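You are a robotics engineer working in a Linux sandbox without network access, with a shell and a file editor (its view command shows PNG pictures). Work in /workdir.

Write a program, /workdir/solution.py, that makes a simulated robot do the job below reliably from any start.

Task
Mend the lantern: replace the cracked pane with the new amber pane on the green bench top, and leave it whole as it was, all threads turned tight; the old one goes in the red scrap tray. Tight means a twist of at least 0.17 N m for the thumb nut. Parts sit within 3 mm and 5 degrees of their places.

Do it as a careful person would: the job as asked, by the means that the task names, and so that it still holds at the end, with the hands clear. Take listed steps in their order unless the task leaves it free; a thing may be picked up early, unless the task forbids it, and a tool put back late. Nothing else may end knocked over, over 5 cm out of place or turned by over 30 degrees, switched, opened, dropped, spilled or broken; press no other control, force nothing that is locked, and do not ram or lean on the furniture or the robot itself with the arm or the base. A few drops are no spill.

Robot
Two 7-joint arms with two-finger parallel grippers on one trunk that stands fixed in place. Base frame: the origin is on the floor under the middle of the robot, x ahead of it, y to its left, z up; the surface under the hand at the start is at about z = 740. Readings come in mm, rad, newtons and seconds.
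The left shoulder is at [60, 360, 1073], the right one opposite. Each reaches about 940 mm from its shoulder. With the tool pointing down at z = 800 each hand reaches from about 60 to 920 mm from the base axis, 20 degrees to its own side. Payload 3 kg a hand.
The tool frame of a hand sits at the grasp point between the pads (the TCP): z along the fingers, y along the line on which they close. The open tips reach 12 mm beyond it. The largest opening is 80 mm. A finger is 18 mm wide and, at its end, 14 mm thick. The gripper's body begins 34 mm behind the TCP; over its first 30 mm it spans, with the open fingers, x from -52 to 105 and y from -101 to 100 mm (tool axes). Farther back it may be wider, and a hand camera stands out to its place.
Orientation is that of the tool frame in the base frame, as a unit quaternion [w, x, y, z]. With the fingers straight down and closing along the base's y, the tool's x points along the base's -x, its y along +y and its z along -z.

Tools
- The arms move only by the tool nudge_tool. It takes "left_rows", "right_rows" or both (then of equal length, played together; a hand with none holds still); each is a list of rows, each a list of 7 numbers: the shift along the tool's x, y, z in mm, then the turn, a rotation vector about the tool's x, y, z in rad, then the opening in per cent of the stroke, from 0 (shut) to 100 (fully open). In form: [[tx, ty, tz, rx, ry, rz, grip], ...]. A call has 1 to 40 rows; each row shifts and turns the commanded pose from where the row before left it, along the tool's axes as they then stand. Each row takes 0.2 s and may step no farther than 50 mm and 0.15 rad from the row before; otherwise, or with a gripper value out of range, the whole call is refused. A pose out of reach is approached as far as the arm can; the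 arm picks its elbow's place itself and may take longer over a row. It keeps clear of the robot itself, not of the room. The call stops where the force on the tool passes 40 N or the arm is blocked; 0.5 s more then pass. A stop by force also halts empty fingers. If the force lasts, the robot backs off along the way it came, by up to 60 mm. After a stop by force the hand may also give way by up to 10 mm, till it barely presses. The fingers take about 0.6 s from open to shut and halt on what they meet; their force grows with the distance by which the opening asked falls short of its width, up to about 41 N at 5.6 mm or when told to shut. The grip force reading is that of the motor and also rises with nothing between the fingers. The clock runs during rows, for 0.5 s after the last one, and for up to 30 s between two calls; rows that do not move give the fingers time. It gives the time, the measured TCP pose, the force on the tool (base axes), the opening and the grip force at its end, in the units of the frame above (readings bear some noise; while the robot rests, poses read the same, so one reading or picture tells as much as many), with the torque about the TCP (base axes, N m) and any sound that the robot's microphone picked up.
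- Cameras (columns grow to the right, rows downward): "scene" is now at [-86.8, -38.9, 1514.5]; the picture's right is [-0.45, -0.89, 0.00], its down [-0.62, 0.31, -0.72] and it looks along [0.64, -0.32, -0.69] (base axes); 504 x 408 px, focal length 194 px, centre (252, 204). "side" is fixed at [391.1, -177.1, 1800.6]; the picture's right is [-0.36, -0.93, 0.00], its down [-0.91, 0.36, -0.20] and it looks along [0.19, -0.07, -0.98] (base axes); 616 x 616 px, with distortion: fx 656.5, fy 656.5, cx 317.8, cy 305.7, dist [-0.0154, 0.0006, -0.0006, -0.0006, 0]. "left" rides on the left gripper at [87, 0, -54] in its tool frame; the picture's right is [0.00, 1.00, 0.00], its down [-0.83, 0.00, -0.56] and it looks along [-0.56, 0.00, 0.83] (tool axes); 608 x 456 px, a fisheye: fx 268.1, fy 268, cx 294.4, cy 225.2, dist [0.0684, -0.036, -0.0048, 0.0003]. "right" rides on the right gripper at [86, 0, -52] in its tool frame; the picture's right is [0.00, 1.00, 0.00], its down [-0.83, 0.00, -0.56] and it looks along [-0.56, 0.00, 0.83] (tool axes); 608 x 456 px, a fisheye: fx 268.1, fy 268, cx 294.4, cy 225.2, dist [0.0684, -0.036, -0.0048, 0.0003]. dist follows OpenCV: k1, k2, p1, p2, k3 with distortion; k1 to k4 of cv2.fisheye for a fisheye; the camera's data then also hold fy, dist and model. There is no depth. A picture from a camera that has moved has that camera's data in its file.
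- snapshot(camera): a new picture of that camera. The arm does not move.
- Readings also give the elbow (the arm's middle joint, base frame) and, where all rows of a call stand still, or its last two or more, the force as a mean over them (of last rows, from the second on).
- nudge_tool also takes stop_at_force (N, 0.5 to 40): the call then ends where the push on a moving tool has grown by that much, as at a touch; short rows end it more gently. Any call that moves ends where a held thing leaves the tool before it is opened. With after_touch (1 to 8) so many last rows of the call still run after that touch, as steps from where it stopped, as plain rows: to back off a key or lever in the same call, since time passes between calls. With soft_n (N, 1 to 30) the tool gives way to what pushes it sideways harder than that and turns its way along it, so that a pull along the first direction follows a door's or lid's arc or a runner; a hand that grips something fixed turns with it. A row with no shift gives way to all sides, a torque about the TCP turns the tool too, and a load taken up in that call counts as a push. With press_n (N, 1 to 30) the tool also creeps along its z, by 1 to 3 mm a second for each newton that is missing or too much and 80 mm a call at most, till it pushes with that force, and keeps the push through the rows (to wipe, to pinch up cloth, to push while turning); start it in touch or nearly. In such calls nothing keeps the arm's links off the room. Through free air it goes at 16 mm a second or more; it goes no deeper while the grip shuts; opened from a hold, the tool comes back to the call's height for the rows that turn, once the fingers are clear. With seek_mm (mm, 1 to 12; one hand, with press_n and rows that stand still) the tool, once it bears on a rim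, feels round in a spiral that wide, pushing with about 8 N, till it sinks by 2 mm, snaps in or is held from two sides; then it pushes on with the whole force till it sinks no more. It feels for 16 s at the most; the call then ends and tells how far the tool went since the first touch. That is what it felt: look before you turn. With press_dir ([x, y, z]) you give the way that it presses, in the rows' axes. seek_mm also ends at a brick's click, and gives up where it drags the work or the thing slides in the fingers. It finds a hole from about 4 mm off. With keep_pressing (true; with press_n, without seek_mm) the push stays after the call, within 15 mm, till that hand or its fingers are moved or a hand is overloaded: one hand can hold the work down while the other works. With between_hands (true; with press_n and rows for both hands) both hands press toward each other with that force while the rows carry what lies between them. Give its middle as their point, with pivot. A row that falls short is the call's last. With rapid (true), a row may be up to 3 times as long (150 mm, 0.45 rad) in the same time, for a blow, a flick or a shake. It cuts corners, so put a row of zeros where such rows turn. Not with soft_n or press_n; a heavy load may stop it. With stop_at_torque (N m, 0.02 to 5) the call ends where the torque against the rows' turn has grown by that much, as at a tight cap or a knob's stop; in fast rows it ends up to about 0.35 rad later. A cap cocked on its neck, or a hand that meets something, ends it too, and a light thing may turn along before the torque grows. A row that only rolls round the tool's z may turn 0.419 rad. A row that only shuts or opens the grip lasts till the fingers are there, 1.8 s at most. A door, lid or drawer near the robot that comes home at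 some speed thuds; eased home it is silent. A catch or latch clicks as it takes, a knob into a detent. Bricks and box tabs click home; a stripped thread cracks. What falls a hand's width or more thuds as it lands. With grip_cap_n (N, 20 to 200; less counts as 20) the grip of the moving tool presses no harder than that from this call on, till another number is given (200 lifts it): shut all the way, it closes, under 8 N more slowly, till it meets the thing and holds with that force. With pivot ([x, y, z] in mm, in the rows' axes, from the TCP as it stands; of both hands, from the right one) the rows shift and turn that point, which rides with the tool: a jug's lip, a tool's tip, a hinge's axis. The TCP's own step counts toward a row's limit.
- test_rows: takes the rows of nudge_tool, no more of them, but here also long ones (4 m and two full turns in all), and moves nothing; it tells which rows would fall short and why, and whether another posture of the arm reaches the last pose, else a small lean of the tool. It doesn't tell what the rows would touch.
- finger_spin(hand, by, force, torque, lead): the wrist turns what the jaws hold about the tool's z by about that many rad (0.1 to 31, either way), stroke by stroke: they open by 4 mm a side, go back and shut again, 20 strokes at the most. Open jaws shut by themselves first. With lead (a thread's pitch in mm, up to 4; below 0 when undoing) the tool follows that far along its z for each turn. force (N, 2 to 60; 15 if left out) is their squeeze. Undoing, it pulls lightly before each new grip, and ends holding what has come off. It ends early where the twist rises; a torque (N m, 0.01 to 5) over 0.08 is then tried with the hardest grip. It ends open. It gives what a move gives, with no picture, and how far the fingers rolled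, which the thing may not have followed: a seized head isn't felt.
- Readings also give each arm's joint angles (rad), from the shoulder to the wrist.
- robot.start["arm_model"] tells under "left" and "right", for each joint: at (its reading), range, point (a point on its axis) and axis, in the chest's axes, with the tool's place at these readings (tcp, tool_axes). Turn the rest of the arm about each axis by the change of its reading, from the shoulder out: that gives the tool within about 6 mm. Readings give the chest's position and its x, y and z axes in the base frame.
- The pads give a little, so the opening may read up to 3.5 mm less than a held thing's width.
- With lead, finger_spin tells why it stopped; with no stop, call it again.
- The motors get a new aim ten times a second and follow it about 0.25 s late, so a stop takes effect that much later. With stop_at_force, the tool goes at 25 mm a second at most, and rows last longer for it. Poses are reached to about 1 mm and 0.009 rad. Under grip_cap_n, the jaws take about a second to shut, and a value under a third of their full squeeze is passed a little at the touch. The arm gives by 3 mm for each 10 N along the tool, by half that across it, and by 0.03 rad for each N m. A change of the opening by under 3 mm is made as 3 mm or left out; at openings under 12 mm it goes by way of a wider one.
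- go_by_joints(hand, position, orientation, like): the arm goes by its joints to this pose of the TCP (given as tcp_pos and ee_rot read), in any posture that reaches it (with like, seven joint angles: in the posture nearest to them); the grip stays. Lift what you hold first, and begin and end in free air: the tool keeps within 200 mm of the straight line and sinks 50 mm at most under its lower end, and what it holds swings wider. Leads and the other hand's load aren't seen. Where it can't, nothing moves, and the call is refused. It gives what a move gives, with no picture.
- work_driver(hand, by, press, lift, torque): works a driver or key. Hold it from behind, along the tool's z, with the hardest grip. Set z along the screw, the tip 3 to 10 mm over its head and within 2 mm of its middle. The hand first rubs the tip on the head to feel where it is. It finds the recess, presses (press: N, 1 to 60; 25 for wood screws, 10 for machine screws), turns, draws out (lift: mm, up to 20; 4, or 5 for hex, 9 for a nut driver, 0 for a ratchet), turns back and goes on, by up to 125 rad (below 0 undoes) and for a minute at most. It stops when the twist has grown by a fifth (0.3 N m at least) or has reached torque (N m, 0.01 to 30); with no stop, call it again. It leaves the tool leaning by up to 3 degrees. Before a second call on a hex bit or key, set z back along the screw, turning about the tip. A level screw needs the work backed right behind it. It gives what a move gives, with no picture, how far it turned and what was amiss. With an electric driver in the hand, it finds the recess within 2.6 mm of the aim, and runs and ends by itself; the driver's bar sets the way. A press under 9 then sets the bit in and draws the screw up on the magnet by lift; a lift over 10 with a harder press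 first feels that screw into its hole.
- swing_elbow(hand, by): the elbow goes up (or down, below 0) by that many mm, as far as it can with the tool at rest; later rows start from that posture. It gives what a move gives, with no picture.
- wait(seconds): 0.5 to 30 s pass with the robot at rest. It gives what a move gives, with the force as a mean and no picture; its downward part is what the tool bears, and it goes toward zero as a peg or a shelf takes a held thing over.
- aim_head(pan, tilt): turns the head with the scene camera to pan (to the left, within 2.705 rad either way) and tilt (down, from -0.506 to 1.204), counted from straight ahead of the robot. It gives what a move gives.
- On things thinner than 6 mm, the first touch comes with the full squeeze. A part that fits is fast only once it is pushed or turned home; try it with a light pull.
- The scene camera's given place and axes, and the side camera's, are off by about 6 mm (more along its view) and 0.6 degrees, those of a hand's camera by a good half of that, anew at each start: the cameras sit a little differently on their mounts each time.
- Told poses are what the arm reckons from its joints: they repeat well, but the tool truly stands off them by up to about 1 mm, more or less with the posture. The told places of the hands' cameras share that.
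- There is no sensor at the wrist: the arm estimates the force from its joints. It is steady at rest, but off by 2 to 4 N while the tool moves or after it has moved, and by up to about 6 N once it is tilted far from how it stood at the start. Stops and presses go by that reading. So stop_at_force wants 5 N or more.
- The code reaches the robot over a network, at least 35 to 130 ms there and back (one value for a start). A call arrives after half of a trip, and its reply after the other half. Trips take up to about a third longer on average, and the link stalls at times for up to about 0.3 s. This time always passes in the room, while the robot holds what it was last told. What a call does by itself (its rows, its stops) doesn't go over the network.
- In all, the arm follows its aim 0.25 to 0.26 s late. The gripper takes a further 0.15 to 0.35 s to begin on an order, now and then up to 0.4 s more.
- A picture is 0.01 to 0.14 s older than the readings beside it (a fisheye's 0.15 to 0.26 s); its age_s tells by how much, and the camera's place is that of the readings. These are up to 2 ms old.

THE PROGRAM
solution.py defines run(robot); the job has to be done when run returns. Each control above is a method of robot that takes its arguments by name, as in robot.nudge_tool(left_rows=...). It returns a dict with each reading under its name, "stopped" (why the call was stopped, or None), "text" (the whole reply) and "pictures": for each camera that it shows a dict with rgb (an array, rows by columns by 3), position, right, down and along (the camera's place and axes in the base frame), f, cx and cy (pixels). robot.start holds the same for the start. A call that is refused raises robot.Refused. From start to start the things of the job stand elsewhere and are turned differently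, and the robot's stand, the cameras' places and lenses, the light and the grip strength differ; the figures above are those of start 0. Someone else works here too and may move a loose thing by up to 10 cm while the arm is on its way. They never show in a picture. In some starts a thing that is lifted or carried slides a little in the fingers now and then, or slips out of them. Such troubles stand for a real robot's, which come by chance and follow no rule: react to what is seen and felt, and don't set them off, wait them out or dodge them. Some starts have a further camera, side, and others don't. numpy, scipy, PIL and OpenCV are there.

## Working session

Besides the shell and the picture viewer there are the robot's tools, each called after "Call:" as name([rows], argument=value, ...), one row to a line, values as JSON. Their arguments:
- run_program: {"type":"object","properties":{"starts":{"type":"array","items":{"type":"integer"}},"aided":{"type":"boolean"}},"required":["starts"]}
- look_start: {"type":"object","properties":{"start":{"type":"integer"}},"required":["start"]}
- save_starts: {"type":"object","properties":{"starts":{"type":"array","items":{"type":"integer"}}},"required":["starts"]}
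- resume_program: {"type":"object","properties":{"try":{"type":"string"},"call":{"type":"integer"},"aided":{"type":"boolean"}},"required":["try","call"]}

Start 0 reads:
time_s: 0.0
left_tcp_pos: [333.7, -30.6, 1127.0]
left_ee_rot: [0.0, 0.001, 1.0, 0.001]
left_contact_force: [0.0, 0.0, 0.0]
left_moment: [0.0, 0.0, 0.0]
left_gripper_width: 80.1
left_grasp_force: 0.0
left_joint angles: [0.869, -0.25, 0.082, 2.199, 0.021, 1.192, 0.941]
left_elbow: [55.9, 353.9, 1400.0]
right_tcp_pos: [417.9, -549.7, 1104.3]
right_ee_rot: [0.0, -0.001, 1.0, 0.0]
right_contact_force: [0.0, 0.0, 0.0]
right_moment: [0.0, 0.0, 0.0]
right_gripper_width: 80.1
right_grasp_force: 0.0
right_joint angles: [-0.473, -0.464, -0.014, 2.454, -0.007, 1.15, -0.482]
right_elbow: [-1.0, -330.1, 1392.9]
chest position: [0.1, 0.3, 1072.8]
chest axes: [[1.0, 0.0004, 0.0], [-0.0004, 1.0, 0.0], [0.0, 0.0, 1.0]]
head pan, tilt: [-0.466, 0.766]
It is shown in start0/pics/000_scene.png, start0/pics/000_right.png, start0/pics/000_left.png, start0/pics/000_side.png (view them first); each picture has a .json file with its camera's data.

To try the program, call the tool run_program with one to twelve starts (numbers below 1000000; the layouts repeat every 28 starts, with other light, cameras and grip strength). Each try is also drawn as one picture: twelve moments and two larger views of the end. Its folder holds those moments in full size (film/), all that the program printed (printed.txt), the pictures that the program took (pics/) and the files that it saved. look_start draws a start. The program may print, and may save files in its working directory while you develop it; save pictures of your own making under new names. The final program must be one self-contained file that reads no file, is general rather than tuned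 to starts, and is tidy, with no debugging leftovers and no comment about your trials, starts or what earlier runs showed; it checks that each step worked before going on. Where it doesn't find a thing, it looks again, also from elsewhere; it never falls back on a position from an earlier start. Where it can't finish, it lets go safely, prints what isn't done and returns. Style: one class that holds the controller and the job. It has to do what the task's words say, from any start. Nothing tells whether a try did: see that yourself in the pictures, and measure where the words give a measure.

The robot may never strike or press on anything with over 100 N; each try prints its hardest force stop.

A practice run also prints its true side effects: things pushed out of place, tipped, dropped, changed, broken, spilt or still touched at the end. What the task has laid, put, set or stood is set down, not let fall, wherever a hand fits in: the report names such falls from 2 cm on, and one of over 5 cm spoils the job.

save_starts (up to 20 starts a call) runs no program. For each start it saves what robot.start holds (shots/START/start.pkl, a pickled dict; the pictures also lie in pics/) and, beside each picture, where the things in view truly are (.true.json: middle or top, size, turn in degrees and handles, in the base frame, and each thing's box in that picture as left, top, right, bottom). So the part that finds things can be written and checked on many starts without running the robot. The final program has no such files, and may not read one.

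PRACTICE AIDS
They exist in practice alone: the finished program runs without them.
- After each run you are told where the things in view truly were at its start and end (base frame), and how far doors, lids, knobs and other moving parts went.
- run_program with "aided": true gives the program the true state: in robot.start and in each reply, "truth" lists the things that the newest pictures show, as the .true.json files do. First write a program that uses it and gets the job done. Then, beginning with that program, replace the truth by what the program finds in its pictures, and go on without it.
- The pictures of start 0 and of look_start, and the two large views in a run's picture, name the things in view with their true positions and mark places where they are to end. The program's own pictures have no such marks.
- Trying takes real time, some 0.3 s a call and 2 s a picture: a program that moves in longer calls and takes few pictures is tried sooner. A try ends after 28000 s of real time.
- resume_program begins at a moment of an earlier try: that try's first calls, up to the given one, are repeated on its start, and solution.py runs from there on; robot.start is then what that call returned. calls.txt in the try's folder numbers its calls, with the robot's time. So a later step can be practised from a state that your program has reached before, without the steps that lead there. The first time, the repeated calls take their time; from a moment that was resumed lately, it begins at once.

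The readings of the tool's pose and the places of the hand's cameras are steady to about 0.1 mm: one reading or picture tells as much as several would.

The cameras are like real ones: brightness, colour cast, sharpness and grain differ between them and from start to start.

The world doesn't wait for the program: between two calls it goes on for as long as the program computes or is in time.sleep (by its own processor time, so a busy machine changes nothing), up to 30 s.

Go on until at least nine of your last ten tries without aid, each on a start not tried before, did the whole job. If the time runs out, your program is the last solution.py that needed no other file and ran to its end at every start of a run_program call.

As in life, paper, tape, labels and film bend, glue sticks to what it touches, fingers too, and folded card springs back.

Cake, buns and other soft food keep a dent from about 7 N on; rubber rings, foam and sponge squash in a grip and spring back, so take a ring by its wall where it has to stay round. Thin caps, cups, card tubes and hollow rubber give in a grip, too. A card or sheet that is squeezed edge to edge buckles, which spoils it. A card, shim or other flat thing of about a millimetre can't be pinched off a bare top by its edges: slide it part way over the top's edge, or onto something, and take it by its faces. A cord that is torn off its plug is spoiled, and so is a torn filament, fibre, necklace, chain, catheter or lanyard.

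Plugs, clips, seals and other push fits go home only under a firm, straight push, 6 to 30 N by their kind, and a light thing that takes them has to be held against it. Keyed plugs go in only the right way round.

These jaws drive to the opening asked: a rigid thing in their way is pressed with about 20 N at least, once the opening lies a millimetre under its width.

```bash
cd /workdir; ls -laR . | head -50; cat start0/pics/*.json; nproc; free -g; python3 -V
```

```text
.:
total 16
drwxr-xr-x  4 agent agent 4096 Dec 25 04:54 .
drwxr-xr-x 22 root  root  4096 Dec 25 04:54 ..
drwxr-xr-x  2 agent agent 4096 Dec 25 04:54 pics
drwxr-xr-x  3 agent agent 4096 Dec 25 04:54 start0

./pics:
total 8
drwxr-xr-x 2 agent agent 4096 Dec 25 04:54 .
drwxr-xr-x 4 agent agent 4096 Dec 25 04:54 ..

./start0:
total 12
drwxr-xr-x 3 agent agent 4096 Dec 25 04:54 .
drwxr-xr-x 4 agent agent 4096 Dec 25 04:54 ..
drwxr-xr-x 2 agent agent 4096 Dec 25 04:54 pics

./start0/pics:
total 1368
drwxr-xr-x 2 agent agent   4096 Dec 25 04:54 .
drwxr-xr-x 3 agent agent   4096 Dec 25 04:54 ..
-rw-r--r-- 1 agent agent    266 Jan  1  1970 000_left.json
-rw-r--r-- 1 agent agent 305087 Jan  1  1970 000_left.png
-rw-r--r-- 1 agent agent    270 Jan  1  1970 000_right.json
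-rw-r--r-- 1 agent agent 315067 Jan  1  1970 000_right.png
-rw-r--r-- 1 agent agent    197 Jan  1  1970 000_scene.json
-rw-r--r-- 1 agent agent 319277 Jan  1  1970 000_scene.png
-rw-r--r-- 1 agent agent    278 Jan  1  1970 000_side.json
-rw-r--r-- 1 agent agent 430413 Jan  1  1970 000_side.png
{"position": [247.4, -30.5, 1180.7], "right": [0.0031, 1.0, 0.001], "down": [0.8271, -0.0031, 0.562], "along": [0.562, -0.001, -0.8271], "f": 268.1, "cx": 294.4, "cy": 225.2, "fy": 268.0, "dist": [0.0684, -0.036, -0.0048, 0.0003], "model": "fisheye", "age_s": 0.224}{"position": [332.5, -549.6, 1155.8], "right": [0.0008, 1.0, -0.0005], "down": [0.8271, -0.0003, 0.562], "along": [0.562, -0.0009, -0.8271], "f": 268.1, "cx": 294.4, "cy": 225.2, "fy": 268.0, "dist": [0.0684, -0.036, -0.0048, 0.0003], "model": "fisheye", "age_s": 0.245}{"position": [-86.8, -38.9, 1514.5], "right": [-0.4495, -0.8933, 0.0], "down": [-0.6194, 0.3117, -0.7206], "along": [0.6437, -0.3239, -0.6934], "f": 194.5, "cx": 252.0, "cy": 204.0, "age_s": 0.029}{"position": [391.1, -177.1, 1800.6], "right": [-0.3639, -0.9314, 0.0], "down": [-0.9127, 0.3566, -0.1993], "along": [0.1857, -0.0725, -0.9799], "f": 656.5, "cx": 317.8, "cy": 305.7, "fy": 656.5, "dist": [-0.0154, 0.0006, -0.0006, -0.0006, 0], "model": "radial", "age_s": 0.034}2
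               total        used        free      shared  buff/cache   available
Mem:               3           0           3           0           0           3
Swap:              0           0           0
Python 3.13.15
```

View /workdir/start0/pics/000_scene.png

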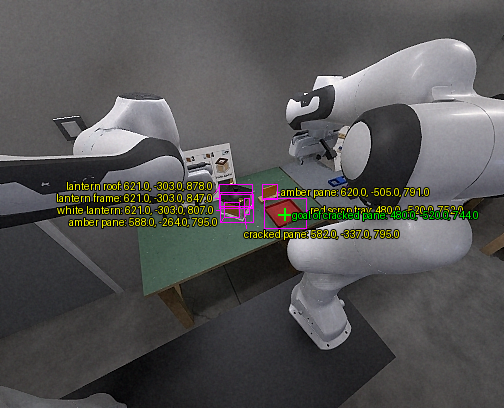

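View /workdir/start0/pics/000_right.png

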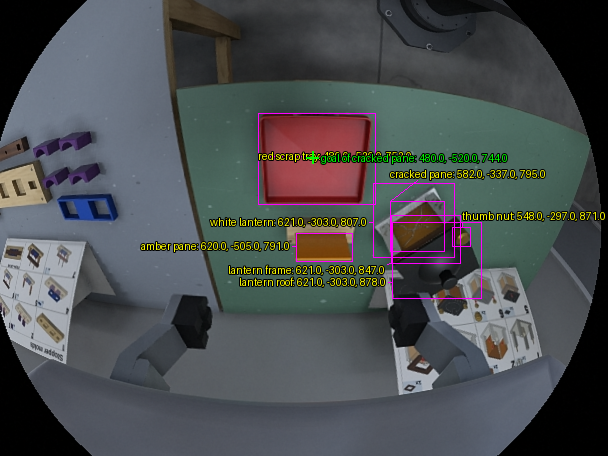

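View /workdir/start0/pics/000_left.png

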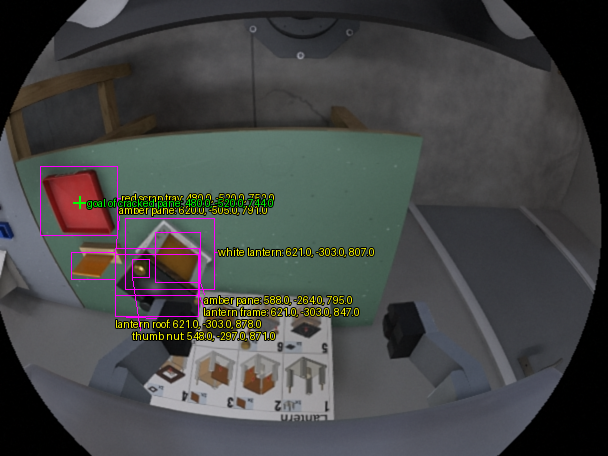

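View /workdir/start0/pics/000_side.png

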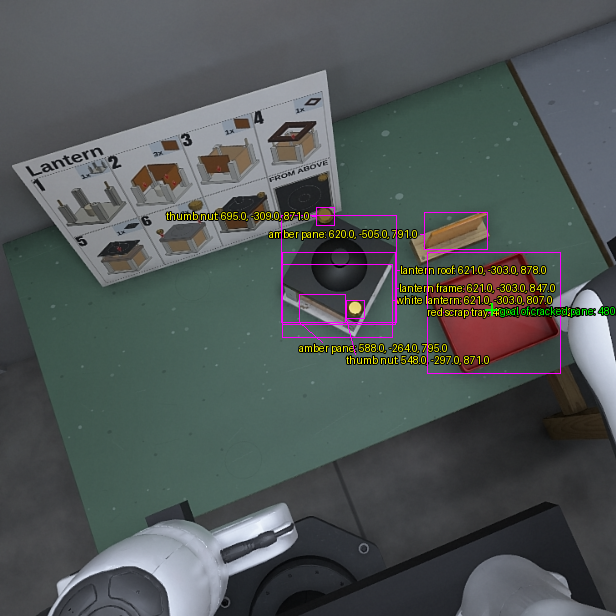

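Call:
save_starts(starts=[0,1,2,3,4,5,6,7,8,9,10,11,12,13,14,15,16,17,18,19])

```text
shots/0: start.pkl, pics/000_scene.true.json, pics/000_right.true.json, pics/000_left.true.json, pics/000_side.true.json
shots/1: start.pkl, pics/000_scene.true.json, pics/000_right.true.json, pics/000_left.true.json, pics/000_side.true.json
shots/2: start.pkl, pics/000_scene.true.json, pics/000_right.true.json, pics/000_left.true.json, pics/000_side.true.json
shots/3: start.pkl, pics/000_scene.true.json, pics/000_right.true.json, pics/000_left.true.json, pics/000_side.true.json
shots/4: start.pkl, pics/000_scene.true.json, pics/000_right.true.json, pics/000_left.true.json, pics/000_side.true.json
shots/5: start.pkl, pics/000_scene.true.json, pics/000_right.true.json, pics/000_left.true.json, pics/000_side.true.json
shots/6: start.pkl, pics/000_scene.true.json, pics/000_right.true.json, pics/000_left.true.json, pics/000_side.true.json
shots/7: start.pkl, pics/000_scene.true.json, pics/000_right.true.json, pics/000_left.true.json, pics/000_side.true.json
shots/8: start.pkl, pics/000_scene.true.json, pics/000_right.true.json, pics/000_left.true.json, pics/000_side.true.json
shots/9: start.pkl, pics/000_scene.true.json, pics/000_right.true.json, pics/000_left.true.json, pics/000_side.true.json
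shots/10: start.pkl, pics/000_scene.true.json, pics/000_right.true.json, pics/000_left.true.json, pics/000_side.true.json
shots/11: start.pkl, pics/000_scene.true.json, pics/000_right.true.json, pics/000_left.true.json, pics/000_side.true.json
shots/12: start.pkl, pics/000_scene.true.json, pics/000_right.true.json, pics/000_left.true.json, pics/000_side.true.json
shots/13: start.pkl, pics/000_scene.true.json, pics/000_right.true.json, pics/000_left.true.json, pics/000_side.true.json
shots/14: start.pkl, pics/000_scene.true.json, pics/000_right.true.json, pics/000_left.true.json, pics/000_side.true.json
shots/15: start.pkl, pics/000_scene.true.json, pics/000_right.true.json, pics/000_left.true.json, pics/000_side.true.json
shots/16: start.pkl, pics/000_scene.true.json, pics/000_right.true.json, pics/000_left.true.json, pics/000_side.true.json
shots/17: start.pkl, pics/000_scene.true.json, pics/000_right.true.json, pics/000_left.true.json, pics/000_side.true.json
shots/18: start.pkl, pics/000_scene.true.json, pics/000_right.true.json, pics/000_left.true.json, pics/000_side.true.json
shots/19: start.pkl, pics/000_scene.true.json, pics/000_right.true.json, pics/000_left.true.json, pics/000_side.true.json
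```

Call:
save_starts(starts=[20,21,22,23,24,25,26,27])

```text
shots/20: start.pkl, pics/000_scene.true.json, pics/000_right.true.json, pics/000_left.true.json, pics/000_side.true.json
shots/21: start.pkl, pics/000_scene.true.json, pics/000_right.true.json, pics/000_left.true.json, pics/000_side.true.json
shots/22: start.pkl, pics/000_scene.true.json, pics/000_right.true.json, pics/000_left.true.json, pics/000_side.true.json
shots/23: start.pkl, pics/000_scene.true.json, pics/000_right.true.json, pics/000_left.true.json, pics/000_side.true.json
shots/24: start.pkl, pics/000_scene.true.json, pics/000_right.true.json, pics/000_left.true.json, pics/000_side.true.json
shots/25: start.pkl, pics/000_scene.true.json, pics/000_right.true.json, pics/000_left.true.json, pics/000_side.true.json
shots/26: start.pkl, pics/000_scene.true.json, pics/000_right.true.json, pics/000_left.true.json, pics/000_side.true.json
shots/27: start.pkl, pics/000_scene.true.json, pics/000_right.true.json, pics/000_left.true.json, pics/000_side.true.json
```

```bash
cd /workdir; ls shots/0 shots/0/pics; cat shots/0/pics/000_side.true.json; echo; python3 -c "
import pickle
d=pickle.load(open('shots/0/start.pkl','rb'))
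for k,v in d.items():
    if k=='pictures':
        for c,p in v.items(): print(c,{a:(b if a!='rgb' else b.shape) for a,b in p.items()})
    else: print(k,':',v)
"
```

```text
shots/0:
pics
start.pkl

shots/0/pics:
000_left.json
000_left.png
000_left.true.json
000_right.json
000_right.png
000_right.true.json
000_scene.json
000_scene.png
000_scene.true.json
000_side.json
000_side.png
000_side.true.json
{"time_s": 0.0, "things": [{"name": "white lantern", "centre": [621.0, -303.0, 807.0], "size": [136.0, 136.0, 134.0], "yaw": -50.0, "tilt": 0, "foot_top_z": [740.0, 874.0], "box": [282, 264, 392, 337]}, {"name": "amber pane", "centre": [588.0, -264.0, 795.0], "size": [93.0, 5.0, 87.0], "yaw": 40.0, "tilt": 0, "foot_top_z": [752.0, 839.0], "box": [299, 294, 345, 322]}, {"name": "amber pane", "centre": [620.0, -505.0, 791.0], "size": [93.0, 5.0, 87.0], "yaw": -90.0, "tilt": 0, "foot_top_z": [748.0, 835.0], "box": [424, 212, 487, 249]}, {"name": "lantern frame", "centre": [621.0, -303.0, 847.0], "size": [128.0, 128.0, 14.0], "yaw": -50.0, "tilt": 0, "foot_top_z": [840.0, 854.0], "box": [282, 252, 395, 324]}, {"name": "lantern roof", "centre": [621.0, -303.0, 878.0], "size": [128.0, 128.0, 48.0], "yaw": -50.0, "tilt": 0, "foot_top_z": [854.0, 902.0], "box": [281, 215, 396, 322]}, {"name": "thumb nut", "centre": [548.0, -297.0, 871.0], "size": [25.0, 25.0, 22.0], "yaw": -50.0, "tilt": 0, "foot_top_z": [860.0, 882.0], "box": [346, 300, 364, 318]}, {"name": "thumb nut", "centre": [695.0, -309.0, 871.0], "size": [25.0, 25.0, 22.0], "yaw": -50.0, "tilt": 0, "foot_top_z": [860.0, 882.0], "box": [316, 207, 334, 225]}, {"name": "cracked pane", "centre": [582.0, -337.0, 795.0], "size": [93.0, 5.0, 87.0], "yaw": -50.0, "tilt": 0, "foot_top_z": [752.0, 839.0]}, {"name": "red scrap tray",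 "top": [480.0, -520.0, 744.0], "size": [160.0, 140.0], "yaw": -90.0}, {"name": "red scrap tray", "centre": [480.0, -520.0, 752.0], "size": [170.0, 150.0, 25.0], "yaw": -90.0, "tilt": 0, "foot_top_z": [740.0, 765.0], "box": [427, 252, 560, 373]}]}
stopped : None
text : time_s: 0.0
left_tcp_pos: [333.7, -30.6, 1127.0]
left_ee_rot: [0.0, 0.001, 1.0, 0.001]
left_contact_force: [0.0, 0.0, 0.0]
left_moment: [0.0, 0.0, 0.0]
left_gripper_width: 80.1
left_grasp_force: 0.0
left_joint angles: [0.869, -0.25, 0.082, 2.199, 0.021, 1.192, 0.941]
left_elbow: [55.9, 353.9, 1400.0]
right_tcp_pos: [417.9, -549.7, 1104.3]
right_ee_rot: [0.0, -0.001, 1.0, 0.0]
right_contact_force: [0.0, 0.0, 0.0]
right_moment: [0.0, 0.0, 0.0]
right_gripper_width: 80.1
right_grasp_force: 0.0
right_joint angles: [-0.473, -0.464, -0.014, 2.454, -0.007, 1.15, -0.482]
right_elbow: [-1.0, -330.1, 1392.9]
chest position: [0.1, 0.3, 1072.8]
chest axes: [[1.0, 0.0004, 0.0], [-0.0004, 1.0, 0.0], [0.0, 0.0, 1.0]]
head pan, tilt: [-0.466, 0.766]
time_s : 0.0
left_tcp_pos : [333.7, -30.6, 1127.0]
left_ee_rot : [0.0, 0.001, 1.0, 0.001]
left_contact_force : [0.0, 0.0, 0.0]
left_moment : [0.0, 0.0, 0.0]
left_gripper_width : 80.1
left_grasp_force : 0.0
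left_joint angles : [0.869, -0.25, 0.082, 2.199, 0.021, 1.192, 0.941]
left_elbow : [55.9, 353.9, 1400.0]
right_tcp_pos : [417.9, -549.7, 1104.3]
right_ee_rot : [0.0, -0.001, 1.0, 0.0]
right_contact_force : [0.0, 0.0, 0.0]
right_moment : [0.0, 0.0, 0.0]
right_gripper_width : 80.1
right_grasp_force : 0.0
right_joint angles : [-0.473, -0.464, -0.014, 2.454, -0.007, 1.15, -0.482]
right_elbow : [-1.0, -330.1, 1392.9]
chest position : [0.1, 0.3, 1072.8]
chest axes : [[1.0, 0.0004, 0.0], [-0.0004, 1.0, 0.0], [0.0, 0.0, 1.0]]
head pan, tilt : [-0.466, 0.766]
scene {'position': array([ -86.8,  -38.9, 1514.5]), 'right': array([-0.4495, -0.8933,  0.    ]), 'down': array([-0.6194,  0.3117, -0.7206]), 'along': array([ 0.6437, -0.3239, -0.6934]), 'f': 194.5, 'cx': 252.0, 'cy': 204.0, 'age_s': 0.029, 'rgb': (408, 504, 3)}
right {'position': array([ 332.5, -549.6, 1155.8]), 'right': array([ 8.e-04,  1.e+00, -5.e-04]), 'down': array([ 8.271e-01, -3.000e-04,  5.620e-01]), 'along': array([ 0.562 , -0.0009, -0.8271]), 'f': 268.1, 'cx': 294.4, 'cy': 225.2, 'fy': 268.0, 'dist': array([ 0.0684, -0.036 , -0.0048,  0.0003]), 'model': 'fisheye', 'age_s': 0.245, 'rgb': (456, 608, 3)}
left {'position': array([ 247.4,  -30.5, 1180.7]), 'right': array([0.0031, 1.    , 0.001 ]), 'down': array([ 0.8271, -0.0031,  0.562 ]), 'along': array([ 0.562 , -0.001 , -0.8271]), 'f': 268.1, 'cx': 294.4, 'cy': 225.2, 'fy': 268.0, 'dist': array([ 0.0684, -0.036 , -0.0048,  0.0003]), 'model': 'fisheye', 'age_s': 0.224, 'rgb': (456, 608, 3)}
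side {'position': array([ 391.1, -177.1, 1800.6]), 'right': array([-0.3639, -0.9314,  0.    ]), 'down': array([-0.9127,  0.3566, -0.1993]), 'along': array([ 0.1857, -0.0725, -0.9799]), 'f': 656.5, 'cx': 317.8, 'cy': 305.7, 'fy': 656.5, 'dist': array([-0.0154,  0.0006, -0.0006, -0.0006,  0.    ]), 'model': 'radial', 'age_s': 0.034, 'rgb': (616, 616, 3)}
arm_model : {'left': {'at': [0.86987, -0.24993, 0.0829, 2.19929, 0.02164, 1.19258, 0.94021], 'range': [[-2.86234, 2.86234], [-1.72788, 1.72788], [-2.86234, 2.86234], [0.10472, 3.03687], [-2.86234, 2.86234], [-0.57596, 3.12414], [-3.64774, 2.07694]], 'point': [[60.0, 360.0, 0.0], [60.0, 360.0, 0.0], [9.6, 419.7, 306.2], [55.7, 354.5, 326.5], [282.1, 40.2, 261.0], [282.1, 40.2, 261.0], [333.8, -30.8, 153.9]], 'axis': [[0.0, 0.0, -1.0], [0.7642, 0.645, 0.0], [0.1596, -0.1891, -0.9689], [0.8133, 0.5815, 0.0205], [-0.5464, 0.7512, 0.3702], [0.8088, 0.5881, 0.0003], [0.0004, -0.001, 1.0]], 'slides': [False, False, False, False, False, False, False], 'tcp': [333.7, -30.7, 53.9], 'tool_axes': [[-1.0, 0.0018, 0.0004], [0.0018, 1.0, 0.001], [-0.0004, 0.001, -1.0]]}, 'right': {'at': [-0.47246, -0.46391, -0.01379, 2.45411, -0.00698, 1.15104, -0.48258], 'range': [[-2.86234, 2.86234], [-1.72788, 1.72788], [-2.86234, 2.86234], [0.10472, 3.03687], [-2.86234, 2.86234], [-0.57596, 3.12414], [-3.64774, 2.07694]], 'point': [[60.0, -360.0, 0.0], [60.0, -360.0, 0.0], [-65.9, -295.7, 282.6], [-0.7, -330.2, 319.5], [339.5, -508.9, 238.5], [339.5, -508.9, 238.5], [417.5, -549.8, 131.5]], 'axis': [[0.0, 0.0, 1.0], [0.4551, 0.8904, 0.0], [-0.3984, 0.2036, 0.8943], [0.4661, 0.8847, 0.0062], [0.8092, -0.4234, -0.4073], [0.4635, 0.8861, -0.0003], [0.0001, -0.0004, -1.0]], 'slides': [False, False, False, False, False, False, False], 'tcp': [417.5, -549.8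, 31.5], 'tool_axes': [[-1.0, -0.0005, -0.0001], [-0.0005, 1.0, -0.0004], [0.0001, -0.0004, -1.0]]}}
```

```bash
cd /workdir; cat > summ.py <<'E'
import json,glob,pickle,sys
for s in range(28):
    d=pickle.load(open(f'shots/{s}/start.pkl','rb'))
    th={}
    for f in glob.glob(f'shots/{s}/pics/*.true.json'):
        for t in json.load(open(f))['things']:
            k=(t['name'],tuple(t.get('centre',t.get('top'))))
            th[k]=t
    print('---',s,list(d['pictures']),'L',d['left_tcp_pos'],'R',d['right_tcp_pos'],d['head pan, tilt'],d['chest position'])
    for k,t in sorted(th.items()):
        if 'top' in t: continue
        print('   ',k,t['size'],t['yaw'],t.get('foot_top_z'))
E
python3 summ.py
```

```text
--- 0 ['scene', 'right', 'left', 'side'] L [333.7, -30.6, 1127.0] R [417.9, -549.7, 1104.3] [-0.466, 0.766] [0.1, 0.3, 1072.8]
    ('amber pane', (588.0, -264.0, 795.0)) [93.0, 5.0, 87.0] 40.0 [752.0, 839.0]
    ('amber pane', (620.0, -505.0, 791.0)) [93.0, 5.0, 87.0] -90.0 [748.0, 835.0]
    ('cracked pane', (582.0, -337.0, 795.0)) [93.0, 5.0, 87.0] -50.0 [752.0, 839.0]
    ('lantern frame', (621.0, -303.0, 847.0)) [128.0, 128.0, 14.0] -50.0 [840.0, 854.0]
    ('lantern roof', (621.0, -303.0, 878.0)) [128.0, 128.0, 48.0] -50.0 [854.0, 902.0]
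    ('red scrap tray', (480.0, -520.0, 752.0)) [170.0, 150.0, 25.0] -90.0 [740.0, 765.0]
    ('thumb nut', (548.0, -297.0, 871.0)) [25.0, 25.0, 22.0] -50.0 [860.0, 882.0]
    ('thumb nut', (695.0, -309.0, 871.0)) [25.0, 25.0, 22.0] -50.0 [860.0, 882.0]
    ('white lantern', (621.0, -303.0, 807.0)) [136.0, 136.0, 134.0] -50.0 [740.0, 874.0]
--- 1 ['scene', 'right', 'left', 'side'] L [605.4, -14.7, 1097.3] R [338.9, -502.6, 1124.7] [-0.536, 0.82] [-0.0, 0.1, 1073.0]
    ('amber pane', (520.0, -265.0, 795.0)) [93.0, 5.0, 87.0] -52.0 [752.0, 839.0]
    ('amber pane', (620.0, -555.0, 791.0)) [93.0, 5.0, 87.0] -90.0 [748.0, 835.0]
    ('cracked pane', (528.0, -192.0, 795.0)) [93.0, 5.0, 87.0] -142.0 [752.0, 839.0]
    ('lantern frame', (561.0, -233.0, 847.0)) [128.0, 128.0, 14.0] -142.0 [840.0, 854.0]
    ('lantern roof', (561.0, -233.0, 878.0)) [128.0, 128.0, 48.0] -142.0 [854.0, 902.0]
    ('leaflet', (772.0, -77.0, 885.0)) [420.0, 136.0, 290.0] -89.0 [740.0, 1030.0]
    ('red scrap tray', (480.0, -570.0, 752.0)) [170.0, 150.0, 25.0] -90.0 [740.0, 765.0]
    ('thumb nut', (552.0, -306.0, 871.0)) [25.0, 25.0, 22.0] -142.0 [860.0, 882.0]
    ('thumb nut', (569.0, -160.0, 871.0)) [25.0, 25.0, 22.0] -142.0 [860.0, 882.0]
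    ('white lantern', (561.0, -233.0, 807.0)) [136.0, 136.0, 134.0] -142.0 [740.0, 874.0]
--- 2 ['scene', 'right', 'left', 'side'] L [476.4, -91.5, 1141.1] R [427.7, -477.4, 1064.6] [-0.415, 0.829] [0.1, -0.1, 1073.0]
    ('amber pane', (498.0, -165.0, 795.0)) [93.0, 5.0, 87.0] 15.0 [752.0, 839.0]
    ('amber pane', (525.0, -266.0, 795.0)) [93.0, 5.0, 87.0] 15.0 [752.0, 839.0]
    ('amber pane', (562.0, -202.0, 795.0)) [93.0, 5.0, 87.0] -75.0 [752.0, 839.0]
    ('amber pane', (620.0, -555.0, 791.0)) [93.0, 5.0, 87.0] -90.0 [748.0, 835.0]
    ('cracked pane', (461.0, -229.0, 795.0)) [93.0, 5.0, 87.0] -75.0 [752.0, 839.0]
    ('lantern frame', (512.0, -215.0, 847.0)) [128.0, 128.0, 14.0] -75.0 [840.0, 854.0]
    ('lantern roof', (512.0, -215.0, 878.0)) [128.0, 128.0, 48.0] -75.0 [854.0, 902.0]
    ('leaflet', (712.0, -220.0, 885.0)) [420.0, 136.0, 290.0] -85.0 [740.0, 1030.0]
    ('red scrap tray', (477.0, -440.0, 752.0)) [170.0, 150.0, 25.0] 138.0 [740.0, 765.0]
    ('thumb nut', (448.0, -178.0, 871.0)) [25.0, 25.0, 22.0] -75.0 [860.0, 882.0]
    ('thumb nut', (575.0, -252.0, 871.0)) [25.0, 25.0, 22.0] -75.0 [860.0, 882.0]
    ('white lantern', (512.0, -215.0, 807.0)) [136.0, 136.0, 134.0] -75.0 [740.0, 874.0]
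--- 3 ['scene', 'right', 'left', 'side'] L [408.3, -43.7, 1073.9] R [394.1, -487.7, 1069.1] [-0.52, 0.867] [0.0, -0.2, 1073.1]
    ('amber pane', (441.0, -241.0, 795.0)) [93.0, 5.0, 87.0] -3.0 [752.0, 839.0]
    ('amber pane', (446.0, -137.0, 795.0)) [93.0, 5.0, 87.0] -3.0 [752.0, 839.0]
    ('amber pane', (520.0, -605.0, 791.0)) [93.0, 5.0, 87.0] -90.0 [748.0, 835.0]
    ('cracked pane', (391.0, -187.0, 795.0)) [93.0, 5.0, 87.0] -93.0 [752.0, 839.0]
    ('lantern frame', (443.0, -189.0, 847.0)) [128.0, 128.0, 14.0] -93.0 [840.0, 854.0]
    ('lantern roof', (443.0, -189.0, 878.0)) [128.0, 128.0, 48.0] -93.0 [854.0, 902.0]
    ('leaflet', (696.0, -161.0, 885.0)) [420.0, 136.0, 290.0] -93.0 [740.0, 1030.0]Traceback (most recent call last):
  File "/workdir/summ.py", line 12, in <module>
    print('   ',k,t['size'],t['yaw'],t.get('foot_top_z'))
                  ~^^^^^^^^
KeyError: 'size'
```

```bash
cd /workdir; cat > summ.py <<'E'
import json,glob,pickle,sys
for s in range(28):
    d=pickle.load(open(f'shots/{s}/start.pkl','rb'))
    th={}
    for f in glob.glob(f'shots/{s}/pics/*.true.json'):
        for t in json.load(open(f))['things']:
            k=(t['name'],tuple(t.get('centre',t.get('top',[]))))
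            th[k]=t
    out=[]
    for k,t in sorted(th.items()):
        if 'top' in t: continue
        if k[0] in('lantern frame','lantern roof'): continue
        if k[0]=='amber pane' and t['centre'][2]-th[[q for q in th if q[0]=='white lantern'][0]]['centre'][2]>-14: continue
        out.append(f"{k[0].split()[-1] if k[0]!='cracked pane' else 'CR'}{[int(v) for v in k[1]]}y{t.get('yaw')}" + ('' if 'size' in t else str(t)))
    print(s,'side' in d['pictures'],[int(v) for v in d['left_tcp_pos']],[int(v) for v in d['right_tcp_pos']],' '.join(out))
E
python3 summ.py
```

```text
0 True [333, -30, 1127] [417, -549, 1104] pane[620, -505, 791]y-90.0 CR[582, -337, 795]y-50.0 tray[480, -520, 752]y-90.0 nut[548, -297, 871]y-50.0 nut[695, -309, 871]y-50.0 lantern[621, -303, 807]y-50.0
1 True [605, -14, 1097] [338, -502, 1124] pane[620, -555, 791]y-90.0 CR[528, -192, 795]y-142.0 leaflet[772, -77, 885]y-89.0 tray[480, -570, 752]y-90.0 nut[552, -306, 871]y-142.0 nut[569, -160, 871]y-142.0 lantern[561, -233, 807]y-142.0
2 True [476, -91, 1141] [427, -477, 1064] pane[620, -555, 791]y-90.0 CR[461, -229, 795]y-75.0 leaflet[712, -220, 885]y-85.0 tray[477, -440, 752]y138.0 nut[448, -178, 871]y-75.0 nut[575, -252, 871]y-75.0 lantern[512, -215, 807]y-75.0
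3 True [408, -43, 1073] [394, -487, 1069] pane[520, -605, 791]y-90.0 CR[391, -187, 795]y-93.0 leaflet[696, -161, 885]y-93.0 rocker[785, 150, 1193]yNone{'name': 'light switch rocker', 'centre': [785.0, 150.0, 1193.0], 'handles': [[786.0, 150.0, 1173.0]], 'moves': 'turns', 'axis': [0.0, -1.0, 0.0], 'pivot': [787.0, 150.0, 1193.0], 'now': 7.0, 'shut_open': [-7.0, 7.0]} tray[502, -452, 752]y9.0 nut[394, -135, 871]y-93.0 nut[493, -244, 871]y-93.0 lantern[443, -189, 807]y-93.0
4 True [351, 386, 1085] [408, -40, 1070] pane[866, 81, 791]y-45.0 CR[565, 318, 795]y-113.0 nut[585, 366, 871]y-113.0 nut[641, 230, 871]y-113.0 lantern[613, 298, 807]y-113.0
5 True [533, 327, 1103] [555, -96, 1127] pane[866, -60, 791]y-45.0 CR[563, 127, 795]y-65.0 leaflet[682, 389, 885]y-41.0 rocker[520, 662, 1193]yNone{'name': 'light switch rocker', 'centre': [520.0, 662.0, 1193.0], 'handles': [[521.0, 662.0, 1173.0]], 'moves': 'turns', 'axis': [0.71, -0.71, 0.0], 'pivot': [521.0, 663.0, 1193.0], 'now': 7.0, 'shut_open': [-7.0, 7.0]} tray[694, -102, 752]y130.0 nut[541, 174, 871]y-65.0 nut[679, 123, 871]y-65.0 lantern[610, 149, 807]y-65.0
6 True [483, -34, 1112] [363, -478, 1139] pane[620, -555, 791]y-90.0 CR[590, -221, 795]y-119.0 leaflet[825, -91, 885]y-90.0 tray[483, -490, 752]y-20.0 nut[615, -176, 871]y-119.0 nut[655, -317, 871]y-119.0 lantern[635, -247, 807]y-119.0
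7 True [591, -14, 1076] [405, -532, 1105] pane[520, -505, 791]y-90.0 CR[382, -129, 795]y-131.0 leaflet[686, -42, 885]y-93.0 tray[392, -396, 752]y174.0 nut[417, -89, 871]y-131.0 nut[426, -236, 871]y-131.0 lantern[422, -163, 807]y-131.0
8 True [503, 409, 1033] [555, -109, 1117] pane[866, 11, 791]y-45.0 CR[517, 241, 795]y-90.0 leaflet[711, 419, 885]y-38.0 tray[699, -25, 752]y-135.0 nut[517, 293, 871]y-90.0 nut[621, 188, 871]y-90.0 lantern[569, 240, 807]y-90.0
9 True [584, 293, 1116] [624, -187, 1127] pane[866, -60, 791]y-45.0 CR[641, 4, 795]y-33.0 leaflet[670, 388, 885]y-48.0 rocker[520, 662, 1193]yNone{'name': 'light switch rocker', 'centre': [520.0, 662.0, 1193.0], 'handles': [[521.0, 662.0, 1173.0]], 'moves': 'turns', 'axis': [0.71, -0.71, 0.0], 'pivot': [521.0, 663.0, 1193.0], 'now': 7.0, 'shut_open': [-7.0, 7.0]} tray[778, -170, 752]y-45.0 nut[597, 33, 871]y-33.0 nut[741, 63, 871]y-33.0 lantern[669, 48, 807]y-33.0
10 True [426, 295, 1049] [408, -41, 1069] pane[866, 11, 791]y-45.0 CR[608, 219, 795]y-9.0 leaflet[700, 452, 885]y-44.0 nut[556, 227, 871]y-9.0 nut[676, 313, 871]y-9.0 lantern[616, 270, 807]y-9.0
11 True [514, 230, 1085] [502, -142, 1034] pane[866, 11, 791]y-45.0 CR[615, 90, 795]y-89.0 leaflet[697, 407, 885]y-52.0 tray[778, -99, 752]y-45.0 nut[614, 142, 871]y-89.0 nut[721, 40, 871]y-89.0 lantern[668, 91, 807]y-89.0
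12 True [446, 358, 1043] [483, -43, 1042] pane[866, 81, 791]y-45.0 CR[557, 198, 795]y-45.0 leaflet[679, 485, 885]y-59.0 tray[733, 30, 752]y-41.0 nut[520, 235, 871]y-45.0 nut[667, 235, 871]y-45.0 lantern[594, 235, 807]y-45.0
13 True [496, 277, 1119] [515, -188, 1069] pane[866, -60, 791]y-45.0 CR[593, 104, 795]y-54.0 leaflet[666, 402, 885]y-40.0 rocker[520, 662, 1193]yNone{'name': 'light switch rocker', 'centre': [520.0, 662.0, 1193.0], 'handles': [[521.0, 662.0, 1173.0]], 'moves': 'turns', 'axis': [0.71, -0.71, 0.0], 'pivot': [521.0, 663.0, 1193.0], 'now': 7.0, 'shut_open': [-7.0, 7.0]} tray[778, -170, 752]y-45.0 nut[563, 146, 871]y-54.0 nut[708, 123, 871]y-54.0 lantern[635, 135, 807]y-54.0
14 True [485, -5, 1056] [328, -489, 1089] pane[570, -555, 791]y-90.0 CR[488, -226, 795]y-75.0 leaflet[734, -123, 885]y-89.0 rocker[835, 200, 1193]yNone{'name': 'light switch rocker', 'centre': [835.0, 200.0, 1193.0], 'handles': [[836.0, 200.0, 1173.0]], 'moves': 'turns', 'axis': [0.0, -1.0, 0.0], 'pivot': [837.0, 200.0, 1193.0], 'now': 7.0, 'shut_open': [-7.0, 7.0]} tray[445, -496, 752]y168.0 nut[475, -176, 871]y-75.0 nut[602, -248, 871]y-75.0 lantern[539, -212, 807]y-75.0
15 True [477, -88, 1139] [384, -480, 1052] pane[570, -605, 791]y-90.0 CR[547, -246, 795]y-61.0 leaflet[769, -150, 885]y-90.0 tray[423, -524, 752]y-47.0 nut[522, -200, 871]y-61.0 nut[664, -240, 871]y-61.0 lantern[593, -220, 807]y-61.0
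16 True [549, -29, 1113] [377, -555, 1075] pane[620, -505, 791]y-90.0 CR[478, -301, 795]y-106.0 leaflet[794, -144, 885]y-91.0 tray[480, -520, 752]y-90.0 nut[493, -251, 871]y-106.0 nut[563, -380, 871]y-106.0 lantern[528, -316, 807]y-106.0
17 True [435, 387, 1090] [653, -114, 1062] pane[866, 81, 791]y-45.0 CR[683, 187, 795]y29.0 leaflet[643, 506, 885]y-43.0 tray[768, 6, 752]y-135.0 nut[637, 162, 871]y29.0 nut[678, 303, 871]y29.0 lantern[658, 233, 807]y29.0
18 True [501, 436, 1130] [407, -47, 1073] pane[902, -25, 791]y-45.0 CR[603, 215, 795]y-36.0 leaflet[748, 407, 885]y-42.0 rocker[555, 697, 1193]yNone{'name': 'light switch rocker', 'centre': [555.0, 697.0, 1193.0], 'handles': [[556.0, 698.0, 1173.0]], 'moves': 'turns', 'axis': [0.71, -0.71, 0.0], 'pivot': [556.0, 698.0, 1193.0], 'now': 7.0, 'shut_open': [-7.0, 7.0]} nut[561, 246, 871]y-36.0 nut[707, 268, 871]y-36.0 lantern[634, 257, 807]y-36.0
19 True [430, 513, 1127] [592, 45, 1070] pane[866, 81, 791]y-45.0 CR[474, 309, 795]y-55.0 leaflet[707, 478, 885]y-37.0 tray[660, 128, 752]y149.0 nut[444, 351, 871]y-55.0 nut[589, 325, 871]y-55.0 lantern[517, 338, 807]y-55.0
20 True [549, -33, 1125] [426, -449, 1083] pane[570, -605, 791]y-90.0 CR[434, -231, 795]y-119.0 leaflet[667, -238, 885]y-93.0 tray[430, -620, 752]y-90.0 nut[459, -186, 871]y-119.0 nut[500, -327, 871]y-119.0 lantern[480, -256, 807]y-119.0
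21 True [485, 1, 1117] [450, -417, 1033] pane[620, -505, 791]y-90.0 CR[563, -179, 795]y-29.0 leaflet[795, -50, 885]y-95.0 tray[491, -456, 752]y-126.0 nut[518, -153, 871]y-29.0 nut[659, -114, 871]y-29.0 lantern[588, -133, 807]y-29.0
22 True [538, -14, 1100] [388, -573, 1097] pane[570, -505, 791]y-90.0 CR[388, -193, 795]y-88.0 leaflet[703, -61, 885]y-79.0 tray[448, -467, 752]y-14.0 nut[386, -141, 871]y-88.0 nut[493, -242, 871]y-88.0 lantern[440, -191, 807]y-88.0
23 True [405, -66, 1117] [377, -436, 1081] pane[570, -555, 791]y-90.0 CR[403, -313, 795]y-122.0 leaflet[713, -162, 885]y-99.0 tray[430, -570, 752]y-90.0 nut[430, -269, 871]y-122.0 nut[464, -412, 871]y-122.0 lantern[447, -340, 807]y-122.0
24 True [454, 270, 1129] [563, -269, 1042] pane[902, -25, 791]y-45.0 CR[657, 55, 795]y-74.0 leaflet[741, 317, 885]y-51.0 tray[813, -134, 752]y-45.0 nut[643, 105, 871]y-74.0 nut[772, 34, 871]y-74.0 lantern[707, 69, 807]y-74.0
25 True [484, -25, 1047] [333, -449, 1066] pane[520, -605, 791]y-90.0 CR[392, -217, 795]y-140.0 leaflet[673, -138, 885]y-79.0 rocker[785, 150, 1193]yNone{'name': 'light switch rocker', 'centre': [785.0, 150.0, 1193.0], 'handles': [[786.0, 150.0, 1173.0]], 'moves': 'turns', 'axis': [0.0, -1.0, 0.0], 'pivot': [787.0, 150.0, 1193.0], 'now': 7.0, 'shut_open': [-7.0, 7.0]} tray[380, -620, 752]y-90.0 nut[418, -330, 871]y-140.0 nut[432, -183, 871]y-140.0 lantern[425, -257, 807]y-140.0
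26 True [498, 233, 1077] [529, -115, 1058] pane[866, -60, 791]y-45.0 CR[539, 115, 795]y-80.0 leaflet[667, 392, 885]y-49.0 rocker[520, 662, 1193]yNone{'name': 'light switch rocker', 'centre': [520.0, 662.0, 1193.0], 'handles': [[521.0, 662.0, 1173.0]], 'moves': 'turns', 'axis': [0.71, -0.71, 0.0], 'pivot': [521.0, 663.0, 1193.0], 'now': 7.0, 'shut_open': [-7.0, 7.0]} tray[718, -108, 752]y179.0 nut[531, 166, 871]y-80.0 nut[650, 81, 871]y-80.0 lantern[591, 123, 807]y-80.0
27 True [573, 33, 1090] [399, -435, 1049] pane[620, -505, 791]y-90.0 CR[566, -251, 795]y-22.0 leaflet[784, -89, 885]y-92.0 tray[484, -415, 752]y152.0 nut[518, -232, 871]y-22.0 nut[654, -174, 871]y-22.0 lantern[586, -203, 807]y-22.0
```

```bash
cd /workdir; mkdir -p my; cat > mont.py <<'E'
import sys,pickle,numpy as np
from PIL import Image
def mont(ims,cols,out,scale=1):
    w=max(i.shape[1] for i in ims);h=max(i.shape[0] for i in ims)
    rows=(len(ims)+cols-1)//cols
    M=np.zeros((rows*h,cols*w,3),np.uint8)
    for k,i in enumerate(ims):
        M[k//cols*h:k//cols*h+i.shape[0],k%cols*w:k%cols*w+i.shape[1]]=i
    im=Image.fromarray(M)
    if scale!=1: im=im.resize((int(im.width*scale),int(im.height*scale)),Image.LANCZOS)
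    im.save(out)
E
python3 -c "
from mont import *
d=pickle.load(open('shots/0/start.pkl','rb'))
im=d['pictures']['side']['rgb'][50:400,0:580]
mont([im],1,'my/a.png',2.6)
ims=[]
for s in [4,5,9,19]:
    d=pickle.load(open(f'shots/{s}/start.pkl','rb'))
    for c in ['side','left','right']: ims.append(d['pictures'][c]['rgb'])
mont(ims,3,'my/b.png',0.8)
"
```

```text
(no output)
```

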